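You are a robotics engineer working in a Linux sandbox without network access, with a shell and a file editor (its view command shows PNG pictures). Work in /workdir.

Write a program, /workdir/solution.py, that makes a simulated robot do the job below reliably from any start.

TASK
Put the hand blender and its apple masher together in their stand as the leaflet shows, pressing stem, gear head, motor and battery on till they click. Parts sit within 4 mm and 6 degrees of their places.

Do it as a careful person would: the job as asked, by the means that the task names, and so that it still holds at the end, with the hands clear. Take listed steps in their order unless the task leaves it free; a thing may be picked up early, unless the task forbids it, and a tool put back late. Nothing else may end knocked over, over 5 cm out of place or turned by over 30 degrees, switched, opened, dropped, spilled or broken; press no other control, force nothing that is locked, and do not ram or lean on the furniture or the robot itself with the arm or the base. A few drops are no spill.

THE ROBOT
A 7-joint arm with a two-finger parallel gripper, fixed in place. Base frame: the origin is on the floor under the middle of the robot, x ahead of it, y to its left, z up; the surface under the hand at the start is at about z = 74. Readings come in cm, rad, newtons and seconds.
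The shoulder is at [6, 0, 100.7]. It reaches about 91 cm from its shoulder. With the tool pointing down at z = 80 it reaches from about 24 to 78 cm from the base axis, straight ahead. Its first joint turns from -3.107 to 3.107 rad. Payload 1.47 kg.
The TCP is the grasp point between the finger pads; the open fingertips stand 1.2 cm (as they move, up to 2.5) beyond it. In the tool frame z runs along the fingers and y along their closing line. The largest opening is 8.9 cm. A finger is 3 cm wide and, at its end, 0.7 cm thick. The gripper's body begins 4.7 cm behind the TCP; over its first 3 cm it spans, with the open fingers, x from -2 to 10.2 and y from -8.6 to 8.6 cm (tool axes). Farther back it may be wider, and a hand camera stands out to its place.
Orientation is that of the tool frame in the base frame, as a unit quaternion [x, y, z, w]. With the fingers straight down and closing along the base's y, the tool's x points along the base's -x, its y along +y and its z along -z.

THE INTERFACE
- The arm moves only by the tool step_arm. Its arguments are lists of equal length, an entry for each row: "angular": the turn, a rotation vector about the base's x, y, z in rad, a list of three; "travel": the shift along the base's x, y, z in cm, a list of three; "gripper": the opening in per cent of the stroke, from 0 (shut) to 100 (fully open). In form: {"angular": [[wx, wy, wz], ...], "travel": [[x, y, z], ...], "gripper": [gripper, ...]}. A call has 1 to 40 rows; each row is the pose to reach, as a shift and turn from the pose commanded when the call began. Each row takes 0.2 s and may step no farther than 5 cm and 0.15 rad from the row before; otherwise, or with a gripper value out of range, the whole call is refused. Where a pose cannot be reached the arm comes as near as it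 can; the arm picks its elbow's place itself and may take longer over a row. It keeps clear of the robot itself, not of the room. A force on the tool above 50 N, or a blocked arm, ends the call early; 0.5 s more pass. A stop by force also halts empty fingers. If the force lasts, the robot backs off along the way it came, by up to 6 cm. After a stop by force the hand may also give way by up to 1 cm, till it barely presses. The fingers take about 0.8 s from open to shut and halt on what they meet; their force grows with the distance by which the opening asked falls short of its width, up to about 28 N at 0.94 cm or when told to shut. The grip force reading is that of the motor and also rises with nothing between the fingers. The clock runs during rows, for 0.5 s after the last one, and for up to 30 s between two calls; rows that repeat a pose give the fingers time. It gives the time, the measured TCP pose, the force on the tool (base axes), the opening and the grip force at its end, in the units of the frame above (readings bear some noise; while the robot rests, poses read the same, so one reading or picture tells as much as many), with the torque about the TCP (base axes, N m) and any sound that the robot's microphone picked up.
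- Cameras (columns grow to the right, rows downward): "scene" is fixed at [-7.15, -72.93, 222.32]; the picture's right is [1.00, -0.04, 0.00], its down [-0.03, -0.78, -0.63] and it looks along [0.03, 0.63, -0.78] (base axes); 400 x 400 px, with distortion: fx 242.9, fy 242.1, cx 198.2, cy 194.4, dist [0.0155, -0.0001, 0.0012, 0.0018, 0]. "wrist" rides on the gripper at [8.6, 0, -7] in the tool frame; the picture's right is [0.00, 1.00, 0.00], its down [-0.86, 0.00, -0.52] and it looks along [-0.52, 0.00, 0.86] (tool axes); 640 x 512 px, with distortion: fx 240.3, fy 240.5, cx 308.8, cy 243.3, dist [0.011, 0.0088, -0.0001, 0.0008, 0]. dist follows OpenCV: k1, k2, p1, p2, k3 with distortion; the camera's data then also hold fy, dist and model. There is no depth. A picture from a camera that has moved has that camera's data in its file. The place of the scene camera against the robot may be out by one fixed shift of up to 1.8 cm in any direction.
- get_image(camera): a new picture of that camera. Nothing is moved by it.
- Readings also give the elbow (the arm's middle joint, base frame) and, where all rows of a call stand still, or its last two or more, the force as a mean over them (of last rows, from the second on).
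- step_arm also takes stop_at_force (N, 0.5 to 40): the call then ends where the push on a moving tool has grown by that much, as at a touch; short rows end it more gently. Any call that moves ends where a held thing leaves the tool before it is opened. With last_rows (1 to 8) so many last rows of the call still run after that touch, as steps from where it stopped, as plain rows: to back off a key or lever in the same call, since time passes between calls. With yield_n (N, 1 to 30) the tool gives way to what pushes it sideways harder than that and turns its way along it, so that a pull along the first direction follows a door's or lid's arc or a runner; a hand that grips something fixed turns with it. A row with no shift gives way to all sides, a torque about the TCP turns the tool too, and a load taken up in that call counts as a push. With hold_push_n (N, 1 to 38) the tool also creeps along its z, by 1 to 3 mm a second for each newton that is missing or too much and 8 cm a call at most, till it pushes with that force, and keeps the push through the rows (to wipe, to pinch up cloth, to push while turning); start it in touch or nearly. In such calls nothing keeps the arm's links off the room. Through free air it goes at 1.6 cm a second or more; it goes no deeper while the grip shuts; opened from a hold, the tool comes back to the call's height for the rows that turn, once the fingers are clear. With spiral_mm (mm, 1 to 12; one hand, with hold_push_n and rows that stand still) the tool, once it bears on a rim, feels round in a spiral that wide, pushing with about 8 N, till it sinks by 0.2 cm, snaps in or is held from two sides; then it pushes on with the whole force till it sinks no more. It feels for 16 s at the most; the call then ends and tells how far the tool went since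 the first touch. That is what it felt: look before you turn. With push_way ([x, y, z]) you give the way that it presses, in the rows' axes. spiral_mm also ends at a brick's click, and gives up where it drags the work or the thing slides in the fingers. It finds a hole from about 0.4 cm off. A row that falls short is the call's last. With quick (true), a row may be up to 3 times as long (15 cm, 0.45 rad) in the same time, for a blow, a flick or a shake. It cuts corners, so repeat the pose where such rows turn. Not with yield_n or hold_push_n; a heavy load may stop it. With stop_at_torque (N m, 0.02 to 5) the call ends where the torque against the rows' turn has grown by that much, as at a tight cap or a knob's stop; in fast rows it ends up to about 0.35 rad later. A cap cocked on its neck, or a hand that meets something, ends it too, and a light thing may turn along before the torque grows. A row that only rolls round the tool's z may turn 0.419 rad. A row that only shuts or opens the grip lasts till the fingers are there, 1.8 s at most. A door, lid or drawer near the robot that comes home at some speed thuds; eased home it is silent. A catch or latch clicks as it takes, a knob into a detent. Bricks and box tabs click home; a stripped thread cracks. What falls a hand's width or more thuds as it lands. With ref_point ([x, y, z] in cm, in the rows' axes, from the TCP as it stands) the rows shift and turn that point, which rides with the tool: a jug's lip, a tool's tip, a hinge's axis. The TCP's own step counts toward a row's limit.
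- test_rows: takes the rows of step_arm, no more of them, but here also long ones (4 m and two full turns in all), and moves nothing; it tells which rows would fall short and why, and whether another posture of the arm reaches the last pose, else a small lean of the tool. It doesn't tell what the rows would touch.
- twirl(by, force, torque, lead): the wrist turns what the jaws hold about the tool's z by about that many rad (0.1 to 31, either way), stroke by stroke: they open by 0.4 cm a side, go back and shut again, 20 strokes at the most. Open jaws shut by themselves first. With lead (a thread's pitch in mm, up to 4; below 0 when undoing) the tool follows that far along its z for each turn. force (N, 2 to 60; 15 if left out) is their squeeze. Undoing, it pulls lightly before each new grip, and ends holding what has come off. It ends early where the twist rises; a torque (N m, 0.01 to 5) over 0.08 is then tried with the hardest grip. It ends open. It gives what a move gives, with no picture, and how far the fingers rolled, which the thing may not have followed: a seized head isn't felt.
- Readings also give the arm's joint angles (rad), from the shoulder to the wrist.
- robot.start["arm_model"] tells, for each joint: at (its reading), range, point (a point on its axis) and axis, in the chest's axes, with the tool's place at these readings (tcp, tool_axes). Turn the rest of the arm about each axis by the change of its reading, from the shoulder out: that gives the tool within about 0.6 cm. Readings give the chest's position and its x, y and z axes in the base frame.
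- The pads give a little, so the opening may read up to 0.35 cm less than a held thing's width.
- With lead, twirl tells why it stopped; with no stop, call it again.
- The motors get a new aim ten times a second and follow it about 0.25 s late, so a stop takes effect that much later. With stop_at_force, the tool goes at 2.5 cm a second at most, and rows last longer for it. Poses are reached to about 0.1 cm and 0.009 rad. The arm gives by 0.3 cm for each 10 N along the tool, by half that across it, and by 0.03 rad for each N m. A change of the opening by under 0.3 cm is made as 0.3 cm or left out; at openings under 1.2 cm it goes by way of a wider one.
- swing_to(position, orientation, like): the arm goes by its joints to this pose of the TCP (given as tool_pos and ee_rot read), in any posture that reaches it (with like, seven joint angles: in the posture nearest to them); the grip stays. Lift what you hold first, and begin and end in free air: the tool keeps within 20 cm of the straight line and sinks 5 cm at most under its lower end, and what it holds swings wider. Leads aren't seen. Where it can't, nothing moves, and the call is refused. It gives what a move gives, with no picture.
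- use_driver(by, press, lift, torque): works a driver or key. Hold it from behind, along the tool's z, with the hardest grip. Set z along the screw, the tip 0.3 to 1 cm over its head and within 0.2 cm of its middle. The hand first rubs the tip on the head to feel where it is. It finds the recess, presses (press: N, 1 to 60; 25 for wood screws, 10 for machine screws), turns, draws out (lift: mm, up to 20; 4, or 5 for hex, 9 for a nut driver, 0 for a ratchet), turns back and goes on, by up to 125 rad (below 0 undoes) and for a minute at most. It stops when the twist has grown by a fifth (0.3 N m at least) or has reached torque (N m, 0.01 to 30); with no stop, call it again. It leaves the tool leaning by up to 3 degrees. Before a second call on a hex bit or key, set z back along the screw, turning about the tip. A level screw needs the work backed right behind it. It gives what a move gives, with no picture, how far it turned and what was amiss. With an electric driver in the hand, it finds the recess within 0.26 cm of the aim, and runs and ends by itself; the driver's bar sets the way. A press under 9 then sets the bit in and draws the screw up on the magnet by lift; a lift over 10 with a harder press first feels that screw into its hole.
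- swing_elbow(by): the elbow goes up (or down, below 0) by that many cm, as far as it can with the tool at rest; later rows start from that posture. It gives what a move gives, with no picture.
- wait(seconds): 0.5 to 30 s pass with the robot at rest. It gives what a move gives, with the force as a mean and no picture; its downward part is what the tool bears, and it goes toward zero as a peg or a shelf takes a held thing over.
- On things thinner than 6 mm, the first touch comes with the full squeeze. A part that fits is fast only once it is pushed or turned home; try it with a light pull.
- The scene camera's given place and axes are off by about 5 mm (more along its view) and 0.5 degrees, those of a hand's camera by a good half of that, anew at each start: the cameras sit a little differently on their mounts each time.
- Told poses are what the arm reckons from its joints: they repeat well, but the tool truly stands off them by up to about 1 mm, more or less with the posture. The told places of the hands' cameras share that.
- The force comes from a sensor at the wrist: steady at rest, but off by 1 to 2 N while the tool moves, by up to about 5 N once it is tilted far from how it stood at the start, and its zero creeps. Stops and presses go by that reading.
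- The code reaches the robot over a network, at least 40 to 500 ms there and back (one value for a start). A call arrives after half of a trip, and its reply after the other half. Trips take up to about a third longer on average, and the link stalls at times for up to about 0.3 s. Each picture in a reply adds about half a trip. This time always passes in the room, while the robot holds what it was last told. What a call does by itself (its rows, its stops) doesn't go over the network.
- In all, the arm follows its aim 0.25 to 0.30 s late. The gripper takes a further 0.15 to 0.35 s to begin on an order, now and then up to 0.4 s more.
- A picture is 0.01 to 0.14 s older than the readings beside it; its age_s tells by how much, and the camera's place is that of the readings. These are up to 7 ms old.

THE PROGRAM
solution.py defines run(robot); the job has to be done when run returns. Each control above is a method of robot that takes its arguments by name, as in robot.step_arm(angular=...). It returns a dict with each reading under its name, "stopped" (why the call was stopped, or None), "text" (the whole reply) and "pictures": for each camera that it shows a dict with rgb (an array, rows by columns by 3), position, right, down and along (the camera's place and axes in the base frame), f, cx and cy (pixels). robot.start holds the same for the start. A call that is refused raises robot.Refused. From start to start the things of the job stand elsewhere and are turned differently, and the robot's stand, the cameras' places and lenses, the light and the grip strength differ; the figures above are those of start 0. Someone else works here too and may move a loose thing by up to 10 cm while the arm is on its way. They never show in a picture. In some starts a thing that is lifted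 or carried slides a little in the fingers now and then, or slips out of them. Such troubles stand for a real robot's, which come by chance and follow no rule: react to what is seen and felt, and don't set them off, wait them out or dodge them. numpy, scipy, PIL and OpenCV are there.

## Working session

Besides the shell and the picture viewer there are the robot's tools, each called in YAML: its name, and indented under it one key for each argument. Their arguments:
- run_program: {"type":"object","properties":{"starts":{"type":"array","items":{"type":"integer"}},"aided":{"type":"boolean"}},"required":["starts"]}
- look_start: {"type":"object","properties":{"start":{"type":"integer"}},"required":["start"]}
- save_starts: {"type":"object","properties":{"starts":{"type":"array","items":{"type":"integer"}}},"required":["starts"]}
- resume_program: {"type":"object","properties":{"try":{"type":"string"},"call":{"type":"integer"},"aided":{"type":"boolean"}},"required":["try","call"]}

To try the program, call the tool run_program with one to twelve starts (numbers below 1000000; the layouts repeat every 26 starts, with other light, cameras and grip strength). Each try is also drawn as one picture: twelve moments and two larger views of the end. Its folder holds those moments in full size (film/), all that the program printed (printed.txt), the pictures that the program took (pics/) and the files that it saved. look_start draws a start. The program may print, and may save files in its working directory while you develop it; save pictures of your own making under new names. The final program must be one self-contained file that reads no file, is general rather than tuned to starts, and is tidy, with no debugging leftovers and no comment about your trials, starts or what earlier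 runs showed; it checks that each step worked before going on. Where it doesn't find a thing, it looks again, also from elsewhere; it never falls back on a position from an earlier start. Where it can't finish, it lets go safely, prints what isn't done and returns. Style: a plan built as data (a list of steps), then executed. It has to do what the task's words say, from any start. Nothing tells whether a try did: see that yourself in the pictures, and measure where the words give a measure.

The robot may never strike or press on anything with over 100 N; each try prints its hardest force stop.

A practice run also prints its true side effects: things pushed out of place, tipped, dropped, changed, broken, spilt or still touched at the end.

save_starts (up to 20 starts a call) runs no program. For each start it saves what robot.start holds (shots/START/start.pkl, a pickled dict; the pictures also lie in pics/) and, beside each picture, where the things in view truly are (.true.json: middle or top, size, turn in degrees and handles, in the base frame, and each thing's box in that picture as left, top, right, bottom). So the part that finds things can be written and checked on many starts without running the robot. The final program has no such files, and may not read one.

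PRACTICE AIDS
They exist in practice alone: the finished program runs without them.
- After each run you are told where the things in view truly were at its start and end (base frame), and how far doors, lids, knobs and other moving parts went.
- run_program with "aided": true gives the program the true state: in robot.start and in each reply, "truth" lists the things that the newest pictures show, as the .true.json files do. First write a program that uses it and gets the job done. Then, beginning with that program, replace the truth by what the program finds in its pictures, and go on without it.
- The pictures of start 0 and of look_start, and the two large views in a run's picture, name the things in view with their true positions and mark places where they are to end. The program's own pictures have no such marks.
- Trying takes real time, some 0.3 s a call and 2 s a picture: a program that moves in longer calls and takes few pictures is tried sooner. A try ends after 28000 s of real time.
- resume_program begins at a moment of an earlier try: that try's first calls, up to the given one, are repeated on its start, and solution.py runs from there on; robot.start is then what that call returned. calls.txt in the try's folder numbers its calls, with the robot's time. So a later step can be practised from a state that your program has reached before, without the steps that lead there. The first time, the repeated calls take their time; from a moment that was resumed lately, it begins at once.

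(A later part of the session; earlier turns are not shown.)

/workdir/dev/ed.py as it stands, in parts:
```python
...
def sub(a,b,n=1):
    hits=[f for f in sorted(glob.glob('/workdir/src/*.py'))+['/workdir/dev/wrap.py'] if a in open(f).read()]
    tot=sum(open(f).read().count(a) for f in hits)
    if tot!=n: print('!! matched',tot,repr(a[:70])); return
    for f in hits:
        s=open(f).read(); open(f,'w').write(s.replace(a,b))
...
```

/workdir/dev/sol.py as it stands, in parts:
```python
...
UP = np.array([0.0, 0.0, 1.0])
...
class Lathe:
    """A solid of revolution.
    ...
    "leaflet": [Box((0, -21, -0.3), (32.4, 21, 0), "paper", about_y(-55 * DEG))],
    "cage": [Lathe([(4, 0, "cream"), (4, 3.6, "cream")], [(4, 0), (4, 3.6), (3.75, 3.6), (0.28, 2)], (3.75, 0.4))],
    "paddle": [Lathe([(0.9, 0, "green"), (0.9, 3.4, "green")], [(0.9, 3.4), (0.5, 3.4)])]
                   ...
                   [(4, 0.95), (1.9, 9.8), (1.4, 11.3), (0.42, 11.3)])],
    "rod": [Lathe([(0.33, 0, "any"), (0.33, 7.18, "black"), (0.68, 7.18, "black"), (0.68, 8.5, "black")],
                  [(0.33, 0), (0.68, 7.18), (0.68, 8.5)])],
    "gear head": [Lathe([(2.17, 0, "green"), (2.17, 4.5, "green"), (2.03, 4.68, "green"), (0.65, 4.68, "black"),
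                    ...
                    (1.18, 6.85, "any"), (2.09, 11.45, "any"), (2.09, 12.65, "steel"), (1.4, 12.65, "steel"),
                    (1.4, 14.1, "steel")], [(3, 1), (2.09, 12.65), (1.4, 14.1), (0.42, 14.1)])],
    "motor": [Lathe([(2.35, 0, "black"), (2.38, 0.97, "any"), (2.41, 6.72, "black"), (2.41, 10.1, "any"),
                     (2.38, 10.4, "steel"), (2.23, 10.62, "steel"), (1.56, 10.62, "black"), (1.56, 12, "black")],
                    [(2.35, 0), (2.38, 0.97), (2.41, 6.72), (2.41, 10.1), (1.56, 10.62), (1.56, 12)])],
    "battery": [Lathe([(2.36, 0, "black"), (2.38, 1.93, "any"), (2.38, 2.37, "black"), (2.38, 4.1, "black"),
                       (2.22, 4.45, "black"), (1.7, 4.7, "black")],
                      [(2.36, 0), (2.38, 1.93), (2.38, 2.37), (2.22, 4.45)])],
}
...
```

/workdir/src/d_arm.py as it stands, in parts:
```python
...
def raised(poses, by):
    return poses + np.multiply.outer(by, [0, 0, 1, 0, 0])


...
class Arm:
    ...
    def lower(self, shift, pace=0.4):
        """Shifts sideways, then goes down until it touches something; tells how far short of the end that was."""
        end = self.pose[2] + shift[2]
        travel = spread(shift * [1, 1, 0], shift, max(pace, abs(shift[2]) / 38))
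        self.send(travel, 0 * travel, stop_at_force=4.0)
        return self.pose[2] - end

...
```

```bash
cd /workdir && cat src/g_job.py; cat dev/wrap.py dev/rep.py dev/data.py dev/ed.py dev/build.py
```

```text
# ---------------------------------------------------------------- the job

@dataclass(frozen=True)
class Step:
    part: str
    onto: str
    seat: tuple  # where the part's underside ends, in the axes of what it goes onto
    depth: float  # how far it slides in after it could first catch on a rim
    slack: float = 0.0  # how far above its seat it may be let go
    clicks: bool = False


PLAN = [
    Step("cage", "stand", (BIG_RING, 0, PLATE), depth=1.2, slack=0.4),
    Step("paddle", "cage", (0, 0, 0.4), depth=3.2, slack=0.6),
    Step("stem", "cage", (0, 0, 3.0), depth=0.8, clicks=True),
    Step("first rod", "stem", (0, 0, 4.15), depth=7.15, slack=1.8),
    Step("gear head", "stem", (0, 0, 9.78), depth=2.9, clicks=True),
    Step("foot", "stand", (SMALL_RING, 0, PLATE), depth=2.4, slack=0.4),
    Step("second rod", "foot", (0, 0, 6.95), depth=7.15, slack=1.8),
    Step("motor", "foot", (0, 0, 12.55), depth=2.9, clicks=True),
    Step("battery", "motor", (0, 0, 10.75), depth=1.5, clicks=True),
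]

LANDMARKS = ["stand", "cage", "stem", "gear head", "holder"]
DOWNWARD = 30 * DEG  # the pitch at which the camera looks straight down
SURVEY = np.array([[x, y, z, heading * DEG, DOWNWARD] for x, y, z, heading in [
    (35, -18, 104, 0), (56, -20, 104, 0), (52, -12, 102, 90), (56, 22, 104, 0), (52, 16, 102, -90), (35, 20, 104, 0)]])
SECOND_SURVEY = np.array([[x, y, 99, heading * DEG, DOWNWARD] for x, y, heading in [
    (40, 34, 40), (60, 30, 60), (64, 2, 0), (42, 0, 0), (62, -28, -60), (40, -32, -40)]])
CRUISE = TABLE + 19  # the empty hand passes over every loose part at this height
PRESSES = [dict(hold_push_n=18), dict(hold_push_n=28), dict(hold_push_n=28, spiral_mm=3), dict(hold_push_n=36)]
ACTIONS_PER_STEP = 16


class Job:
    def __init__(self, robot):
        self.robot, self.arm, self.scene, self.mount = robot, Arm(robot), Scene(), Mount()
        self.held, self.in_hand = None, None  # the held part's name, and its pose in the tool's axes
        self.bound_for_seat = False  # or else for a free spot on the table
        self.button_known = False
        self.misses = 0
        self.done = []

    # ------------------------------------------------------------ going and looking

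    def riding_cloud(self):
        cloud = hand_cloud(round(self.arm.gap), round(self.arm.opening))
        return np.vstack([cloud, self.in_hand.cloud()]) if self.held else cloud

    def travel(self, goal):
        """Goes to a pose, over whatever is in the way."""
        arm, terrain, cloud = self.arm, self.scene.terrain(), self.riding_cloud()
        start = arm.pose
        far = np.linalg.norm((goal - start)[:2]) > 13
        pace, floor = (3.0, TABLE) if self.held else (4.0, CRUISE if far else min(start[2], goal[2]))
        plumb = [1, 1, 1, 1, 0]
        for stops in ([], [drawn_in(start, 58), drawn_in(goal, 58)], [drawn_in(p, 58) * plumb for p in (start, goal)]):
            route = terrain.route([start, *stops, goal], cloud, pace, floor)
            if np.isfinite(arm.strain(route[2:])).all():
                break
        arm.move(route, pace)

    def untwist(self):
        if self.arm.is_twisted():
            pose = drawn_in(self.arm.pose, 42)
            top = max(thing.cloud()[:, 2].max() for thing in self.scene.others("leaflet"))
            self.travel(np.r_[pose[:2], top + 14, pose[3], 0])
            self.arm.swing(self.arm.pose)

    def picture(self):
        reply = self.robot.get_image(camera="wrist")
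        return View(reply["pictures"]["wrist"], self.arm.gap, self.mount)

    def past_load(self, view):
        return view.without(self.arm.tool.absolute(self.in_hand)) if self.held else view

    def go_near(self, pose):
        """Goes to a pose in free air, or as close to it as the arm easily gets."""
        reaches = np.linalg.norm(pose[:2] - SHOULDER) - np.arange(0, 25, 1.5)
        poses = self.scene.terrain().above(np.array([drawn_in(pose, r) for r in reaches]), self.riding_cloud(), 1.5)
        self.travel(poses[np.isfinite(self.arm.strain(poses)).argmax()])

    def look_from(self, poses):
        views = []
        for pose in poses:
            self.go_near(pose)
            views.append(self.past_load(self.picture()))
        return views

    def look_around(self, point, height=TABLE + 21):
        """Three views of a point, from different sides."""
        reach = np.clip(np.linalg.norm(point[:2] - SHOULDER), 30, 64)
        x, y = SHOULDER + reach * unit(point[:2] - SHOULDER)
        sides = np.array([-110, 0, 110]) * DEG * (1 if self.arm.pose[3] < bearing(point) else -1)
        return self.look_from([np.array([x, y, height, bearing(point) + side, 8 * DEG]) for side in sides])

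    def survey(self):
        """Finds the things, and from their pictures the camera's exact place on the hand."""
        arm, scene = self.arm, self.scene
        poses = SURVEY if arm.pose[1] < 0 else SURVEY[::-1]
        arm.move([raised(arm.pose, 108 - arm.pose[2])])
        arm.swing(raised(poses[0], 4))
        views = []
        for pose in poses:
            arm.move([pose, pose])
            views.append(self.picture())
        self.mount.table_hue = table_hue(views, *MIDDLE_PATCH)
        scene.find("leaflet", views, BACK_PATCH, least=GONE)
        for name in LANDMARKS:
            scene.find(name, views, TABLE_PATCH)
        fit(scene.others(), views, calibrate=True)
        for name in [*LANDMARKS, "motor", "battery", "paddle", "foot"]:
            if name not in scene.things and not scene.find(name, views, TABLE_PATCH):
                self.seek(name)
        views += self.look_around(scene.things["stand"].pos, CRUISE)
        fit([thing for thing in scene.others() if thing.kind != "leaflet"], views, calibrate=True)
        for view in views:
            scene.note_bare_table(view)
        for name, place in RODS.items():
            scene.things[name] = scene.things["holder"].absolute(Thing("rod", np.array(place)))
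            scene.carriers[name] = "holder"

    def seek(self, name):
        """Looks for a missing thing: around its last place, then all over the table."""
        scene = self.scene
        near = centre_of(scene.things[name]) if name in scene.things else scene.last_seen.get(name)
        if not self.held:
            self.arm.opening = STROKE
        if near is not None:
            views = self.look_around(near)
            scene.review(views, fallen=True)
            if scene.find(name, views, patch_around(near, 16), fallen=True):
                return
        for poses in (SECOND_SURVEY, SURVEY):
            if scene.find(name, self.look_from(poses), TABLE_PATCH, fallen=True):
                return
        raise Trouble(f"the {name} is nowhere to be seen")

    def view_from_above(self, point, pose):
        """Takes a picture with the tool turned as in pose and the camera over the point."""
        back = CAMERA[0] + 12 * min(np.sin(pose[4]), 0)
        self.go_near(np.r_[point[:2] - back * about_z(pose[3])[:2, 0], pose[2:]])
        return self.picture()

    def look_for_button(self):
        motor = self.scene.things["motor"]
        headings = headings_at(motor.pos, bearing(motor.pos) + 45 * DEG)[::6]
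        for heading in sorted(headings, reverse=self.arm.pose[3] > bearing(motor.pos)):
            views = self.look_from([np.r_[motor.pos + about_z(heading) @ [4, 0, 18], heading, 0]])
            self.relocate("motor", views)
            motor = self.scene.things["motor"]
            if find_button(motor, views[0], self.scene.others("motor")):
                return True
        return False

    def relocate(self, name, views):
        """Brings the place of a thing up to date from views that should show it."""
        scene = self.scene
        carrier = scene.carriers.get(name)
        if carrier == "holder" or (carrier and not scene.confirm(name, views, SURE)):
            scene.track(carrier, views)
        if not (scene.confirm(name, views) if carrier else scene.track(name, views)):
            if name in self.done or scene.riders(name):
                self.seek(carrier or name)
            else:
                scene.remove(name)
            raise Trouble(f"the {name} is not where it was")

    def seat_of(self, step):
        return Thing("seat", self.scene.things[step.onto].world(step.seat), self.scene.things["stand"].rot)

    # ------------------------------------------------------------ taking a part

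    def choose_grasp(self, step):
        scene, part = self.scene, self.scene.things[step.part]
        planner = Planner(self.arm, scene.terrain(step.part))
        index = None
        if part.tilt < 30 * DEG or part.kind == "rod":
            index = planner.best_grasp(part, self.button_known, partial(planner.seating, seat=self.seat_of(step), slack=step.slack))
        self.bound_for_seat = index is not None
        if index is None:
            spots = planner.terrain.free_spots(centre_of(part), 3)
            index = planner.best_grasp(part, self.button_known, partial(planner.setting_down, spots=spots))
        if index is None:
            scene.remove(step.part)
            raise Trouble("the hand cannot get at it")
        return index

    def pick(self, step):
        arm, scene, name = self.arm, self.scene, step.part
        self.untwist()
        self.button_known = name == "motor" and scene.things[name].tilt < DEG and self.look_for_button()
        index, planned = self.choose_grasp(step), scene.things[name]
        pose = grasps(planned)[0][index]
        in_hand = tool_at(pose).relative(planned)

        def aim(views):
            self.relocate(name, views)
            part = scene.things[name]
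            if np.linalg.norm(part.pos - planned.pos) > 1.2 or part.rot[:, 2] @ planned.rot[:, 2] < 0.97:
                raise Trouble("it has moved")
            poses = grasps(part)[0]
            return poses[np.linalg.norm((poses - pose - np.r_[part.pos - planned.pos, 0, 0]) * [1, 1, 1, 9, 9], axis=1).argmin()]

        arm.opening = open_gap(planned.kind)
        views = [self.view_from_above(centre_of(planned), raised(pose, max(CRUISE - pose[2], 6)))]
        scene.review(views)
        pose = aim(views)
        rise = max(planned.cloud()[:, 2].max() + 3.5 - pose[2], 3)
        self.travel(raised(pose, rise))
        views.append(self.picture())
        if scene.refit(name, scene.things[name], views[1:])[0] < GONE:
            raise Trouble("it has moved")
        pose = aim(views)
        if arm.lower((pose - arm.pose)[:3], pace=0.5) > 0.3:
            self.back_off(name)
            raise Trouble("the fingers touched something on their way down")
        arm.ease()
        in_hand = arm.tool.relative(scene.things[name])
        arm.set_fingers(0)
        if abs(arm.gap - GRIPS[planned.kind].width + 0.05) > 0.4:
            arm.set_fingers(open_gap(planned.kind))
            self.back_off(name)
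            raise Trouble("the fingers did not close on it")
        scene.remove(name)
        self.held, self.in_hand, arm.held_width = name, clamped(in_hand), arm.gap
        self.misses = 0

    def back_off(self, name):
        self.scene.remove(name)
        self.arm.move([raised(self.arm.pose, 6)], pace=2.0)

    def check_hold(self, view):
        """Measures how the part sits in the fingers, and tells whether it has slid."""
        was, self.in_hand = self.in_hand, measure_hold(self.in_hand, [view.relative_to(self.arm.tool)])
        return np.linalg.norm(self.in_hand.pos - was.pos) > 0.1

    # ------------------------------------------------------------ putting it down

    def line_up(self, step):
        """Brings the held part over its seat; tells how far above the seat it is to be let go."""
        arm, scene = self.arm, self.scene
        for _ in range(4):
            seat = self.seat_of(step)
            cost, heading, release = Planner(arm, scene.terrain()).seating(self.in_hand, arm.pose, seat, step.slack)
            if not np.isfinite(cost):
                break
            pose = holding_poses(self.in_hand, seat.pos, [heading])[0]
            view = self.view_from_above(seat.pos, raised(pose, step.depth + 2))
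            slid = self.check_hold(view)
            self.relocate(step.onto, [self.past_load(view)])
            place = self.seat_of(step).pos
            if slid or np.linalg.norm(place - seat.pos) > 1:
                continue
            pose = holding_poses(self.in_hand, place, [heading])[0]
            self.travel(raised(pose, step.depth + 0.8))
            if not self.check_hold(self.picture()):
                return release
        self.bound_for_seat = False
        raise Trouble("it cannot be lined up as it is held")

    def insert(self, step):
        arm = self.arm
        release = self.line_up(step)
        seat, clicks = self.seat_of(step).pos, arm.clicks

        def to_go():
            return seat - arm.tool.world(self.in_hand.pos)

        arm.lower(to_go() + (release or -0.3) * UP)
        if step.clicks:
            for guards in PRESSES:
                if arm.clicks == clicks and ("spiral_mm" not in guards or -to_go()[2] > 0.3):
                    arm.press(**guards)
        elif -to_go()[2] > step.slack + 0.2:
            arm.press(hold_push_n=8, spiral_mm=3)
            if step.slack + 0.2 < -to_go()[2] < step.depth - 0.5:
                arm.ease()
                arm.lower((to_go()[2] + release) * UP)
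        arm.ease()
        clicked = arm.clicks > clicks
        if not clicked and -to_go()[2] > step.slack + 0.3:
            self.misses += 1
            self.bound_for_seat = self.misses < 3
            arm.move([raised(arm.pose, step.depth + 1.5 + to_go()[2])], pace=1.0)
            raise Trouble("it does not go in")
        self.let_go(release_gap(self.in_hand.kind))
        self.check_seated(step, clicked)

    def let_go(self, gap):
        """Opens the fingers and lifts them off the part."""
        arm, part = self.arm, self.arm.tool.absolute(self.in_hand)
        self.scene.last_seen[self.held], self.held = centre_of(part), None
        arm.set_fingers(gap)
        arm.move([raised(arm.pose, max(part.cloud()[:, 2].max() + 6 - arm.pose[2], 4))] * 2, pace=2.0)

    def check_seated(self, step, clicked):
        scene, seat = self.scene, self.seat_of(step)
        part = Thing(self.in_hand.kind, seat.pos, about_z(azimuth((self.arm.tool.rot @ self.in_hand.rot)[:, 0])))
        match, part = scene.refit(step.part, part, [self.picture()])
        if not clicked and (match < LIKELY or np.linalg.norm(part.pos - seat.pos) > 0.5):
            raise Trouble("it does not look seated")
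        scene.things[step.part], scene.carriers[step.part] = part, "stand"
        if step.clicks and not clicked:
            self.press_home(step)
        self.done.append(step.part)

    def press_home(self, step):
        """Presses a part that sits loosely in its place, with the fingertips."""
        self.scene.remove(step.part)
        raise Trouble("it did not click")

    def set_down(self):
        """Puts the held part on a free spot of the table, upright if that can be done."""
        arm, terrain = self.arm, self.scene.terrain()
        spots = terrain.free_spots(arm.pose[:3])
        self.travel(terrain.above(raised(arm.pose, 1)[None], self.riding_cloud())[0])
        self.check_hold(self.picture())
        for _ in range(3):
            cost, pose = Planner(arm, terrain).setting_down(self.in_hand, arm.pose, spots)
            if not np.isfinite(cost):
                raise Trouble("there is no room to put it down")
            self.travel(raised(pose, 2))
            if not self.check_hold(self.picture()):
                break
        arm.lower(raised(pose, -1.0), pace=0.3)
        arm.ease()
        self.let_go(open_gap(self.in_hand.kind))

    # ------------------------------------------------------------ the whole

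    def carry_out(self, step):
        """Works on a step till it is done, whatever state its part is in; tells whether it is."""
        for _ in range(ACTIONS_PER_STEP):
            try:
                if step.onto not in self.scene.things:
                    self.seek(step.onto)
                elif self.held and self.bound_for_seat:
                    self.insert(step)
                    return True
                elif self.held:
                    self.set_down()
                elif step.part in self.scene.things:
                    self.pick(step)
                else:
                    self.seek(step.part)
            except Trouble as trouble:
                print(f"{step.part}: {trouble}")
                if isinstance(trouble, Slipped):
                    self.scene.last_seen[step.part], self.held = self.arm.pose[:3], None
        return False

    def withdraw(self):
        """Puts down what is still held and takes the hand away."""
        with suppress(Trouble):
            if self.held:
                self.set_down()
        with suppress(Trouble):
            pose = drawn_in(self.arm.pose, 30)
            self.go_near(np.r_[pose[:2], TABLE + 40, pose[3], 0])


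def run(robot):
    job = Job(robot)
    try:
        job.survey()
        for step in PLAN:
            if not job.carry_out(step):
                break
    except Trouble as trouble:
        print(trouble)
    job.withdraw()
    left = [f"{step.part} onto {step.onto}" for step in PLAN if step.part not in job.done]
    print("Not done: " + ", ".join(left) if left else "The blender and the masher are assembled.")
# ---- dev logging wrapper (never part of the final file)
import time as _time, traceback as _tb, pickle as _pk
np.set_printoptions(precision=2, suppress=True, linewidth=200)
_NM={'blender stand':'stand','mashing cage':'cage','mashing paddle':'paddle','drive rod':'rod','blending foot':'foot','masher stem':'stem','gear head':'gear head','motor unit':'motor','battery pack':'battery','rod holder':'holder'}
class _D: truth=[]; n=0; clock=0; f=None; job=None; tr={}; depth=0; hook=None
def _log(*a):
    _D.f.write(f'{_D.n:3d} {_D.clock:6.1f} '+' '*_D.depth+' '.join(str(x) for x in a)+'\n'); _D.f.flush()
class _Robot:
    def __init__(s,r): s._r=r; s.start=r.start; s.Refused=r.Refused
    def __getattr__(s,k):
        def call(**kw):
            if _D.hook: kw=_D.hook(k,kw) or kw
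            o=getattr(s._r,k)(**kw); _D.n+=1; _D.clock=o.get('clock',_D.clock)
            if k=='get_image':
                _D.truth=o.get('truth',[]); j=_D.job
                _D.tr[_D.n]=dict(truth=_D.truth,gap=j.arm.gap,tool=(j.arm.tool.pos,j.arm.tool.rot),mount=(j.mount.error,j.mount.table_hue),held=j.held and (j.in_hand.kind,j.in_hand.pos,j.in_hand.rot),things={n:(t.kind,t.pos,t.rot) for n,t in j.scene.things.items()})
            g={a:b for a,b in kw.items() if a in('stop_at_force','hold_push_n','spiral_mm')}
            ex={a:b for a,b in o.items() if a in('heard','the tool went since the first touch') or 'reach' in a}
            if g or ex or o.get('stopped') or k=='swing_to': _log('.',k[:5],g,o.get('tool_pos'),'F',o.get('force'),'gap',o.get('finger_gap'),(o.get('stopped') or '')[11:60],ex or '')
            o.pop('truth',None)
            return o
        return call
def _err(t):
    c=[x for x in _D.truth if _NM.get(x['name'])==t.kind]
    if not c: return ''
    def base(x):
        if x['tilt']>12: return np.array(x['centre'])-t.rot@middle_of(t.kind)
        return np.r_[np.array(x['centre'][:2])-(t.kind=='paddle')*.79*np.array([np.cos(x['yaw']*DEG),np.sin(x['yaw']*DEG)])-(t.rot@middle_of(t.kind))[:2]*(t.kind not in('stand','paddle')),x['foot_top_z'][0]]
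    x=min(c,key=lambda x:np.linalg.norm(base(x)-t.pos))
    return f"err {t.pos-base(x)} tilt {t.tilt/DEG:.1f}/{x['tilt']}"+(f" yaw {azimuth(t.rot[:,0])/DEG:.0f}/{x['yaw']}" if t.kind in('motor','paddle','stand') else '')
def _wrap(cls,name,after=None,before=None):
    f=getattr(cls,name)
    def g(*a,**k):
        if before: _log(name,before(*a,**k))
        t=_time.process_time(); _D.depth+=1
        try: o=f(*a,**k)
        except Trouble as e:
            if before: _log('!!',e)
            raise
        finally: _D.depth-=1
        if after:
            m=after(o,*a,**k)
            if m: _log(name,m,f'[{_time.process_time()-t:.1f}s]' if _time.process_time()-t>.5 else '')
        return o
    setattr(cls,name,g)
_rev=Scene.review
def _review(s,*a,**k):
    _D.quiet=True
    try: _rev(s,*a,**k)
    finally: _D.quiet=False
Scene.review=_review; _D.quiet=False
_wrap(Scene,'refit',lambda o,s,n,t,v: None if _D.quiet and o[0]>LIKELY else f'{n} v{len(v)} q {o[0]:.2f} {o[1].pos} d {o[1].pos-t.pos} {_err(o[1])}')
_wrap(Scene,'find',lambda o,s,n,v,*a,**k: f'{n} v{len(v)} '+(f'q {quality(s.things[n],v,s.others(n)):.2f} {s.things[n].pos} ax {s.things[n].rot[:,2]} {_err(s.things[n])}' if o else 'NOT FOUND'))
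def _ch(o,j,view):
    V=[view.relative_to(j.arm.tool)]; t=replace(j.in_hand)
    for reach in (6, 5, 4, 3, 3, 2, 2, 2): fit([t],V,doubt=(0.02, 0.004, 0.04, 5e-4, 0.01, 0.02), reaches=[reach], pivot=np.zeros(3))
    ang=lambda t: np.arctan2(t.rot[0,2],-t.rot[2,2])/DEG
    return f"{'SLID' if o else ''} q {quality(j.in_hand,V):.2f} {j.in_hand.pos} {ang(j.in_hand):.1f} | fit q {quality(t,V):.2f} d {t.pos-j.in_hand.pos} {ang(t):.1f} | {_err(j.arm.tool.absolute(j.in_hand))}"
_wrap(Job,'check_hold',_ch)
_wrap(Job,'choose_grasp',lambda o,j,st: f'{grasps(j.scene.things[st.part])[0][o]/[1,1,1,DEG,DEG]} c {grasps(j.scene.things[st.part])[1][o]:.1f} seat {j.bound_for_seat} q {np.array(j.arm.reading["joint angles"])}')
_wrap(Job,'line_up',lambda o,j,st: f'{j.arm.pose/[1,1,1,DEG,DEG]} rel {o:.1f} q {np.array(j.arm.reading["joint angles"])}')
_wrap(Job,'look_for_button',lambda o,j: f'{o} {_err(j.scene.things["motor"])}')
_wrap(Job,'survey',lambda o,j: f'{j.mount.error*[1,1,1,100,100,100]}')
_wrap(Arm,'set_fingers',lambda o,a,g: f'{g:.1f} -> {a.gap} F {a.reading["force"]}' if g==0 else None)
for _n in('pick','insert','press_home'): _wrap(Job,_n,before=lambda j,st: st.part.upper())
_wrap(Job,'seek',before=lambda j,n: n); _wrap(Job,'set_down',before=lambda j: j.held)
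_init=Job.__init__
def _i(s,r): _init(s,r); _D.job=s
Job.__init__=_i
_run=run
def run(robot):
    _D.f=open('log.txt','w')
    try: _run(_Robot(robot))
    except Exception: _log(_tb.format_exc()); print(_tb.format_exc()[-600:])
    _pk.dump(_D.tr,open('tr.pkl','wb')); _log('END cpu',_time.process_time()); print('calls',_D.n,'t',_D.clock)
import sys,glob,re,pickle,numpy as np
NM={'blender stand':'stand','mashing cage':'cage','mashing paddle':'paddle','drive rod':'rod','blending foot':'foot','masher stem':'stem','gear head':'gear','motor unit':'motor','battery pack':'battery'}
pat=sys.argv[2] if len(sys.argv)>2 else r'SLID|!!|spiral|NOT FOUND|thud|reach|Error|left the'
for d in sorted(glob.glob('/workdir/runs/'+sys.argv[1]+'*'),key=lambda d:int(d.split('start')[-1])):
    L=open(d+'/log.txt').read().split('\n'); cur=''
    print('==',d.split('/')[-1],'clicks',[re.search(r"n': (\d+)",l).group(1) if 'push' in l else '-' for l in L if 'snap' in l])
    for l in L:
        m=re.search(r'(pick|insert|seek|set_down|press_home) (.*)',l)
        if m: cur=m.group(1)[:3]+':'+m.group(2)[:6].lower()
        if re.search(pat,l): print(' ',cur,re.sub(r'\[ ','[',re.sub(' +',' ',l)).replace(' 0.',' .').replace('-0.','-.').replace('[0.','[.').replace('the tool went since the first touch','went')[:190])
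import sys,glob,json,time,pickle
exec(''.join(open(f).read() for f in sorted(glob.glob('/workdir/src/*.py'))))
from PIL import Image
np.set_printoptions(precision=3,suppress=True,linewidth=180)
NM={'blender stand':'stand','mashing cage':'cage','mashing paddle':'paddle','drive rod':'rod','blending foot':'foot','masher stem':'stem','gear head':'gear head','motor unit':'motor','battery pack':'battery','rod holder':'holder','leaflet':'leaflet'}
def load(f,mount,gap=8.88):
    j=json.load(open(f[:-4]+'.json')); j['rgb']=np.array(Image.open(f).convert('RGB')); v=View(j,gap,mount); v.f=f; v.raw=j['rgb']; return v
def tr_things(T):
    out=[]
    for t in T:
        if t['name'] not in NM: continue
        k=NM[t['name']]; R=about_z(t['yaw']*DEG); p=np.array([*t['centre'][:2],t['foot_top_z'][0]])
        if k=='paddle': p=p-R@[.79,0,0]
        if k=='leaflet': R=about_z((t['yaw']+90)*DEG); p=p-R@[9.65,0,-.2]
        if any(o.kind==k and np.linalg.norm(o.pos-p)<1 for o in out): continue
        out.append(Thing(k,p,R))
    return out
def dataset(d):
    m=Mount(); V=[load(f,m) for f in sorted(glob.glob(d+'/pics/*wrist.png'))[1:]]
    return V,tr_things(json.load(open(d+'/truth.json')))
def draw(v,things,k=1,gain=1.3,mask=True):
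    im=np.clip(v.raw*gain,0,255).astype('uint8')
    if mask: im[~v.clear,2]=120
    im=cv2.resize(im,None,fx=k,fy=k,interpolation=cv2.INTER_CUBIC)
    for t in things:
        for p in (v.project(t.edges(v.eye)[0])+.5)*k:
            if 0<=p[0]<im.shape[1] and 0<=p[1]<im.shape[0]: im[int(p[1]),int(p[0])]=(255,0,0)
    return im
def shot(d,n):
    """view, tool, held, things, truth of picture n of run d"""
    A=pickle.load(open(d+'/tr.pkl','rb')); r=A[n]; m=Mount(); m.error,m.table_hue=r['mount']
    v=load(sorted(glob.glob(d+'/pics/*wrist.png'),key=lambda f:int(f.split('/')[-1].split('_')[0]))[1+sorted(A).index(n)],m,r['gap'])
    return v,Thing('tool',*r['tool']),r['held'] and Thing(*r['held']),{k:Thing(*t) for k,t in r['things'].items()},r['truth']
def crop(v,things,k=3,size=(130,170),centre=None,gain=1.6):
    c=(v.project(centre if centre is not None else centre_of(things[0]))).astype(int)
    im=np.pad(draw(v,things,k,gain),((200*k,200*k),(200*k,200*k),(0,0))); c=c+200
    return im[(c[1]-size[1]//2)*k:(c[1]+size[1]//2)*k,(c[0]-size[0]//2)*k:(c[0]+size[0]//2)*k]
import glob
def sub(a,b,n=1):
    hits=[f for f in sorted(glob.glob('/workdir/src/*.py'))+['/workdir/dev/wrap.py'] if a in open(f).read()]
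    tot=sum(open(f).read().count(a) for f in hits)
    if tot!=n: print('!! matched',tot,repr(a[:70])); return
    for f in hits:
        s=open(f).read(); open(f,'w').write(s.replace(a,b))
def redef(head,new):
    """replace the def/class starting with head (incl. indentation) up to the next line of same or lower indent"""
    for f in sorted(glob.glob('/workdir/src/*.py')):
        L=open(f).read().split('\n')
        for i,l in enumerate(L):
            if l.startswith(head):
                ind=len(head)-len(head.lstrip()); j=i+1
                while j<len(L) and (not L[j].strip() or len(L[j])-len(L[j].lstrip())>ind): j+=1
                while not L[j-1].strip(): j-=1
                if not new.strip():
                    while j<len(L)-1 and not L[j].strip(): j+=1
                L[i:j]=new.strip('\n').split('\n') if new.strip() else []
                open(f,'w').write('\n'.join(L)); return
    print('!! no',head)
import glob,sys
s=''.join(open(f).read() for f in sorted(glob.glob('/workdir/src/*.py')))
open('/workdir/dev/sol.py','w').write(s)
for f in sys.argv[1:]: s+='\n'+open(f).read()
open('/workdir/solution.py','w').write(s)
```

View /workdir/start0/pics/000_scene.png

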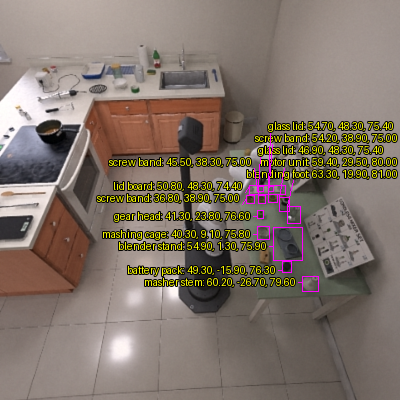

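```bash
cd /workdir && ls runs | tail -12 && cat dev/e8.py && cat dev/lint.py && ls runs/013_start3 && cat runs/013_start3/printed.txt | head -30
```

```text
009_start3
010_start0
010_start2
011_start0
011_start2
012_start2
013_start1
013_start3
013_start4
013_start5
013_start6
013_start7
exec(open('/workdir/dev/data.py').read())
np.set_printoptions(precision=2)
# in-hand dataset: views with the pose held at the first picture after a pick
D=[]
for d in sorted(glob.glob('runs/'+sys.argv[1]+'*')):
    A=pickle.load(open(d+'/tr.pkl','rb')); first=None;k=0
    for n,r in sorted(A.items()):
        if not r['held']: first=None;k=0; continue
        if first is None: first=Thing(*r['held'])
        k+=1
        if k>2: continue
        v,tool,h,T,tr=shot(d,n); D.append((d[5:]+f':{n}',first,v.relative_to(tool)))
for kind in GRIPS:
    R=[]
    for name,h,v in D:
        if h.kind!=kind: continue
        t=replace(h)
        for reach in (3,3,2,2,2): fit([t],[v],doubt=(0.02, 0.02, 0.04, 2e-3, 0.004, 0.02),reaches=[reach],pivot=np.zeros(3))
        R.append([quality(h,[v]),quality(t,[v]),agreement(t,[v]),*(t.pos-h.pos),turn_of(t.rot@h.rot.T)[1]/DEG])
    R=np.array(R); print(kind,len(R),'\n med',np.median(R,0),'\n min',R.min(0),'\n max',R.max(0))
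    # per feature offsets
    pts=[];
    for name,h,v in D:
        if h.kind!=kind or kind=='paddle': continue
        p,g,o,tr=v.match(h,[],3); l=h.local(p); gl=g@h.rot; rad=unit(l*[1,1,0])
        pts.append(np.c_[np.hypot(l[:,0],l[:,1]),l[:,2],(gl*rad).sum(1),gl[:,2],o,tr])
    if not pts: continue
    pts=np.vstack(pts); S=SHAPES[kind][0]; used=np.zeros(len(pts),bool); out=''
    for r,z in S.rings:
        m=(abs(pts[:,0]-r)<1e-3)&(abs(pts[:,1]-z)<1e-3); used|=m; P=pts[m]
        if len(P)<10: continue
        x=np.zeros(2)
        for _ in range(8):
            w=P[:,5]/(1+((P[:,4]-P[:,2:4]@x)/1.)**2)**2; x=np.linalg.solve(P[:,2:4].T*w@P[:,2:4]+np.eye(2)*20,P[:,2:4].T*w@P[:,4])
        out+=f' ring({r},{z}) {x} t{P[:,5].mean():.1f};'
    for z0,z1 in zip(S.z,S.z[1:]):
        P=pts[~used&(pts[:,1]>z0)&(pts[:,1]<z1)&(pts[:,5]>.3)]
        if len(P)>8: out+=f' side({z0:.1f}-{z1:.1f}) {np.median(P[:,4]/P[:,2]):.2f};'
    print(out)
import ast,builtins,sys,re
src=open('/workdir/dev/sol.py').read(); t=ast.parse(src)
defd=set(dir(builtins)); used=set()
for n in ast.walk(t):
    if isinstance(n,(ast.FunctionDef,ast.ClassDef)): defd.add(n.name)
    elif isinstance(n,ast.Name): (used if isinstance(n.ctx,ast.Load) else defd).add(n.id)
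    elif isinstance(n,ast.arg): defd.add(n.arg)
    elif isinstance(n,ast.alias): defd.add(n.asname or n.name)
    elif isinstance(n,ast.ExceptHandler) and n.name: defd.add(n.name)
attrs={n.attr for n in ast.walk(t) if isinstance(n,ast.Attribute) and isinstance(n.ctx,ast.Load)}
print('undefined',used-defd,'unused',{d for d in defd-used-attrs-set(dir(builtins)) if d not in('_','run','__init__')},'long',[i+1 for i,l in enumerate(src.split('\n')) if len(l)>120],len(src.split('\n')))
calls.txt
film
film.png
log.txt
pics
printed.txt
solution.py
tr.pkl
cage: it slipped out of the fingers
cage: the fingers did not close on it
cage: the cage is not where it was
cage: it has moved
cage: the fingers did not close on it
cage: it has moved
n run
    if not job.carry_out(step):
           ~~~~~~~~~~~~~^^^^^^
  File "solution.py", line 1469, in carry_out
    self.set_down()
    ~~~~~~~~~~~~~^^
  File "solution.py", line 1538, in g
    try: o=f(*a,**k)
           ~^^^^^^^^
  File "solution.py", line 1453, in set_down
    arm.lower(raised(pose, -1.0), pace=0.3)
    ~~~~~~~~~^^^^^^^^^^^^^^^^^^^^^^^^^^^^^^
  File "solution.py", line 720, in lower
    travel = spread(shift * [1, 1, 0], shift, max(pace, abs(shift[2]) / 38))
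                    ~~~~~~^~~~~~~~~~~
ValueError: operands could not be broadcast together with shapes (5,) (3,) 

calls 89 t 267.9
```

```bash
cd /workdir && cat > /tmp/p1.py <<'EOF'
exec(open('/workdir/dev/ed.py').read())
sub("arm.lower(raised(pose, -1.0), pace=0.3)","arm.lower((pose - arm.pose)[:3] - UP, pace=0.3)")
sub('''    "rod": [Lathe([(0.33, 0, "any"), (0.33, 7.18, "black"), (0.68, 7.18, "black"), (0.68, 8.5, "black")],
                  [(0.33, 0), (0.68, 7.18), (0.68, 8.5)])],''','''    "rod": [Lathe([(0.1, 0, "any"), (0.33, 0.2, "any"), (0.33, 7.27, "black"), (0.68, 7.27, "black"),
                   (0.68, 8.5, "black")], [(0.33, 0.2), (0.68, 7.27), (0.68, 8.5)])],''')
sub("[(3, 1), (2.09, 12.65)","[(3, 0.4), (2.09, 12.65)")
sub("(3.75, 3.6), (0.28, 2)], (3.75, 0.4)","(3.78, 3.6), (0.28, 2)], (3.78, 0.4)")
sub('''    "motor": [Lathe([(2.35, 0, "black"), (2.38, 0.97, "any"), (2.41, 6.72, "black"), (2.41, 10.1, "any"),''','''    "motor": [Lathe([(2.38, 0, "black"), (2.4, 0.97, "any"), (2.41, 6.62, "black"), (2.41, 10, "any"),''')
sub("[(2.35, 0), (2.38, 0.97), (2.41, 6.72), (2.41, 10.1), (1.56, 10.62)","[(2.38, 0), (2.4, 0.97), (2.41, 6.62), (2.41, 10), (1.56, 10.62)")
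sub('''[(2.36, 0, "black"), (2.38, 1.93, "any"), (2.38, 2.37, "black"), (2.38, 4.1, "black"),''','''[(2.38, 0, "black"), (2.4, 2, "any"), (2.4, 2.45, "black"), (2.4, 4.1, "black"),''')
sub("[(2.36, 0), (2.38, 1.93), (2.38, 2.37), (2.22, 4.45)]","[(2.38, 0), (2.4, 2), (2.4, 2.45), (2.22, 4.45)]")
EOF
python3 /tmp/p1.py; python3 dev/e8.py '01[13]'
```

```text
cage 16 
 med [ 0.49  0.65  0.69 -0.03 -0.01 -0.04 -0.34] 
 min [ 0.33  0.45  0.48 -0.08 -0.04 -0.09 -0.74] 
 max [ 0.67  0.77  0.84  0.02  0.07  0.05 -0.06]
 ring(4,0) [-0.01  0.08] t0.9; ring(4,3.6) [-0.    0.05] t0.9; ring(3.78,3.6) [0.03 0.06] t0.9; ring(0.28,2) [-0.01  0.04] t0.9; side(0.0-3.6) -0.01;
paddle 16 
 med [ 0.42  0.49  0.55 -0.02 -0.01 -0.03 -0.07] 
 min [ 0.31  0.43  0.48 -0.03 -0.05 -0.08 -0.16] 
 max [ 0.56  0.56  0.71 -0.    0.03  0.02 -0.02]
stem 14 
 med [ 0.65  0.78  0.8  -0.02 -0.02  0.04 -0.09] 
 min [ 0.47  0.71  0.73 -0.07 -0.11  0.01 -0.4 ] 
 max [0.77 0.82 0.85 0.05 0.12 0.08 0.15]
 ring(4,0.95) [0.02 0.01] t1.0; ring(1.9,9.8) [0.03 0.04] t0.9; ring(1.4,11.3) [ 0.02 -0.04] t0.8; ring(0.42,11.3) [-0.   -0.04] t0.9; side(0.6-1.0) -0.00; side(3.3-8.9) -0.03; side(9.8-11.3) 0.04;
rod 26 
 med [0.6  0.67 0.76 0.   0.02 0.03 0.02] 
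 min [ 0.4   0.52  0.6  -0.05 -0.08 -0.04 -0.25] 
 max [0.8  0.79 0.82 0.07 0.07 0.08 0.29]
 ring(0.33,0.2) [0.02 0.01] t0.9; ring(0.68,7.27) [0.05 0.05] t1.0; ring(0.68,8.5) [-0.09  0.04] t0.8; side(0.2-7.3) 0.01;
gear head 12 
 med [ 0.39  0.6   0.66 -0.01 -0.01  0.07  0.09] 
 min [ 0.13  0.5   0.53 -0.04 -0.06 -0.03 -0.02] 
 max [0.59 0.68 0.71 0.05 0.05 0.16 0.18]
 ring(2.17,0) [0.01 0.06] t1.0; ring(2.03,4.68) [-0.01 -0.06] t0.8; ring(0.65,5.2) [-0.04 -0.01] t0.7; side(0.0-4.5) 0.03; side(4.7-5.2) -0.02;
foot 12 
 med [0.48 0.71 0.79 0.02 0.03 0.05 0.09] 
 min [ 0.34  0.63  0.7  -0.07 -0.12 -0.08 -0.25] 
 max [0.7  0.78 0.85 0.1  0.07 0.11 0.28]
 ring(3,0.4) [-0.01 -0.2 ] t0.9; ring(2.09,12.65) [-0.   -0.04] t0.8; ring(1.4,14.1) [ 0.01 -0.03] t0.8; ring(0.42,14.1) [-0.01 -0.03] t0.9; side(0.0-1.2) -0.01; side(1.2-2.4) 0.03; side(4.2-6.9) 0.00; side(6.9-11.5) 0.01; side(12.7-14.1) 0.00;
motor 10 
 med [ 0.5   0.64  0.71  0.01 -0.01  0.03  0.09] 
 min [ 0.38  0.62  0.66 -0.09 -0.1  -0.06 -0.28] 
 max [0.59 0.7  0.74 0.12 0.08 0.1  0.57]
 ring(2.38,0) [0.03 0.03] t1.0; ring(2.4,0.97) [0.05 0.01] t1.0; ring(2.41,6.62) [-0.   -0.08] t1.0; ring(2.41,10) [-0.06 -0.11] t0.9; ring(1.56,10.62) [-0.02  0.02] t0.6; ring(1.56,12) [-0.03  0.03] t0.8; side(0.0-1.0) 0.05; side(1.0-6.6) -0.01; side(10.6-12.0) 0.02;
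battery 8 
 med [ 0.54  0.68  0.73 -0.03 -0.03 -0.   -0.23] 
 min [ 0.44  0.64  0.68 -0.07 -0.08 -0.05 -0.36] 
 max [ 0.67  0.73  0.78 -0.    0.05  0.06  0.12]
 ring(2.38,0) [0.02 0.13] t0.9; ring(2.4,2) [0.04 0.07] t1.0; ring(2.4,2.45) [0.07 0.1 ] t1.0; ring(2.22,4.45) [-0.05  0.04] t0.7; side(0.0-2.0) 0.02;
```

```bash
cd /workdir && sed -i 's/\[(3, 0.4), (2.09, 12.65)/[(3, 0.2), (2.09, 12.65)/' src/a_shapes.py && grep -n -A22 "insert BATTERY" runs/013_start6/log.txt | cut -c1-200 | head -50; grep -h -A4 "insert " runs/013_start[167]/log.txt | grep refit | awk '{print $4,$5,$6,$7,$8}' | sort | tr '\n' ';'
```

```text
161:158  369.4 insert BATTERY
162-160  374.5   check_hold  q 0.47 [-0.06  0.    3.85] 0.3 | fit q 0.64 d [-0.07  0.01 -0.02] 0.6 | err [-0.05 -0.05 -0.01] tilt 0.5/1 [0.6s]
163-160  374.5   refit motor v1 q 0.55 [59.94  3.85 87.93] d [-0.   -0.04  0.  ] err [-0.06 -0.05  0.03] tilt 0.0/0 yaw -85/80.0 
164-160  374.5   refit stand v1 q 0.43 [59.53 10.02 73.98] d [ 0.14  0.38 -0.  ] err [ 0.03  0.32 -0.02] tilt 0.0/0 yaw -86/-85.0 
165-160  374.5    refit stand v1 q 0.43 [59.53 10.02 73.98] d [ 0.14  0.38 -0.  ] err [ 0.03  0.32 -0.02] tilt 0.0/0 yaw -86/-85.0 
166-160  374.5   find stand v1 q 0.39 [59.53 10.02 73.98] ax [-0. -0.  1.] err [ 0.03  0.32 -0.02] tilt 0.0/0 yaw -86/-85.0 
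167-160  374.5   refit motor v1 q 0.18 [59.95  4.22 87.93] d [-0.01 -0.04 -0.  ] err [-0.05  0.32  0.03] tilt 0.0/0 yaw -86/80.0 
168-160  374.5   seek stand
169-166  388.7     refit stand v3 q 0.51 [59.63  9.66 73.98] d [ 0.1  -0.36 -0.  ] err [ 0.13 -0.04 -0.02] tilt 0.0/0 yaw -87/-85.0 
170-166  388.7    find stand v3 q 0.53 [59.61  9.66 74.01] ax [ 0. -0.  1.] err [ 0.11 -0.04  0.01] tilt 0.0/0 yaw -87/-85.0 [0.9s]
171-166  388.7  !! the motor is not where it was
172:166  388.7 insert BATTERY
173-168  393.1   check_hold  q 0.70 [-0.06  0.    3.85] 0.3 | fit q 0.73 d [-0.05 -0.    0.02] 0.3 | err [-0.08  0.06  0.05] tilt 0.3/0 
174-168  393.1   refit motor v1 q 0.48 [60.02  3.89 87.96] d [0.02 0.   0.  ] err [ 0.02 -0.01  0.06] tilt 0.0/0 yaw -87/80.0 
175-168  393.1   refit stand v1 q 0.47 [59.55  9.57 74.01] d [-0.07 -0.09  0.  ] err [ 0.05 -0.13  0.01] tilt 0.0/0 yaw -85/-85.0 
176-168  393.1    refit stand v1 q 0.47 [59.55  9.57 74.01] d [-0.07 -0.09  0.  ] err [ 0.05 -0.13  0.01] tilt 0.0/0 yaw -85/-85.0 
177-168  393.1   find stand v1 q 0.47 [59.55  9.57 74.01] ax [ 0. -0.  1.] err [ 0.05 -0.13  0.01] tilt 0.0/0 yaw -85/-85.0 
178-168  393.1   refit motor v1 q 0.49 [60.03  3.9  87.96] d [-0.07  0.08  0.  ] err [0.03 0.   0.06] tilt 0.0/0 yaw -85/80.0 
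179-170  396.4   check_hold  q 0.61 [-0.06  0.    3.85] 0.3 | fit q 0.65 d [-0.02 -0.   -0.02] -0.0 | err [-0.07  0.06  0.02] tilt 0.4/1 
180-170  396.4  line_up [ 60.01   3.98 104.87 116.79   0.3 ] rel 0.0 q [ 0.1   0.22 -0.04  1.54  0.02  1.39 -1.98] [1.2s]
181-171  399.5  . step_ {'stop_at_force': 4.0} [60.01, 3.92, 103.25] F [-0.8, 0.1, -0.7] gap 4.8 row 8: the force on the tool changed by as much a 
182-172  402.3  . step_ {'hold_push_n': 18} [60.14, 3.88, 102.6] F [-3.8, 0.6, 16.8] gap 4.8  {'heard': 'snap'}
183-176  407.1  refit battery v1 q 0.67 [60.03  3.87 98.71] d [ 0.   -0.03 -0.  ] err [-0.07 -0.03  0.01] tilt 0.0/0 
184-177  410.9 END cpu 60.665192464
cage v1 q 0.56 [59.03;cage v1 q 0.56 [59.03;cage v1 q 0.59 [47.95;cage v1 q 0.59 [47.95;cage v1 q 0.60 [47.96;cage v1 q 0.60 [47.96;cage v1 q 0.60 [58.97;cage v1 q 0.60 [58.97;cage v1 q 0.68 [68.79;cage v1 q 0.68 [68.79;cage v1 q 0.73 [68.81;cage v1 q 0.73 [68.81;foot v1 q 0.69 [48.83;foot v1 q 0.69 [48.83;foot v1 q 0.74 [48.86;foot v1 q 0.74 [48.86;foot v1 q 0.77 [58.78;foot v1 q 0.77 [58.78;foot v1 q 0.77 [58.8;foot v1 q 0.77 [58.8;foot v1 q 0.80 [59.93;foot v1 q 0.80 [59.93;foot v1 q 0.83 [59.94;foot v1 q 0.83 [59.94;motor v1 q 0.48 [60.02;motor v1 q 0.55 [59.94;motor v1 q 0.58 [48.89;motor v1 q 0.58 [48.9;motor v1 q 0.59 [58.87;motor v1 q 0.60 [58.87;stand v1 q 0.43 [59.53;stand v1 q 0.43 [59.53;stand v1 q 0.47 [59.55;stand v1 q 0.47 [59.55;stand v1 q 0.48 [64.3;stand v1 q 0.48 [64.3;stand v1 q 0.51 [64.31;stand v1 q 0.51 [64.31;stand v1 q 0.67 [48.32;stand v1 q 0.67 [59.38;stand v1 q 0.74 [48.37;stand v1 q 0.74 [64.05;stand v1 q 0.81 [59.44;stem v1 q 0.86 [48.04;stem v1 q 0.87 [48.04;stem v1 q 0.88 [59.15;stem v1 q 0.88 [59.15;stem v1 q 0.91 [48.06;stem v1 q 0.91 [48.06;stem v1 q 0.91 [59.14;stem v1 q 0.91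 [59.14;stem v1 q 0.91 [69.;stem v1 q 0.91 [69.;stem v1 q 0.91 [69.02;stem v1 q 0.91 [69.02;
```

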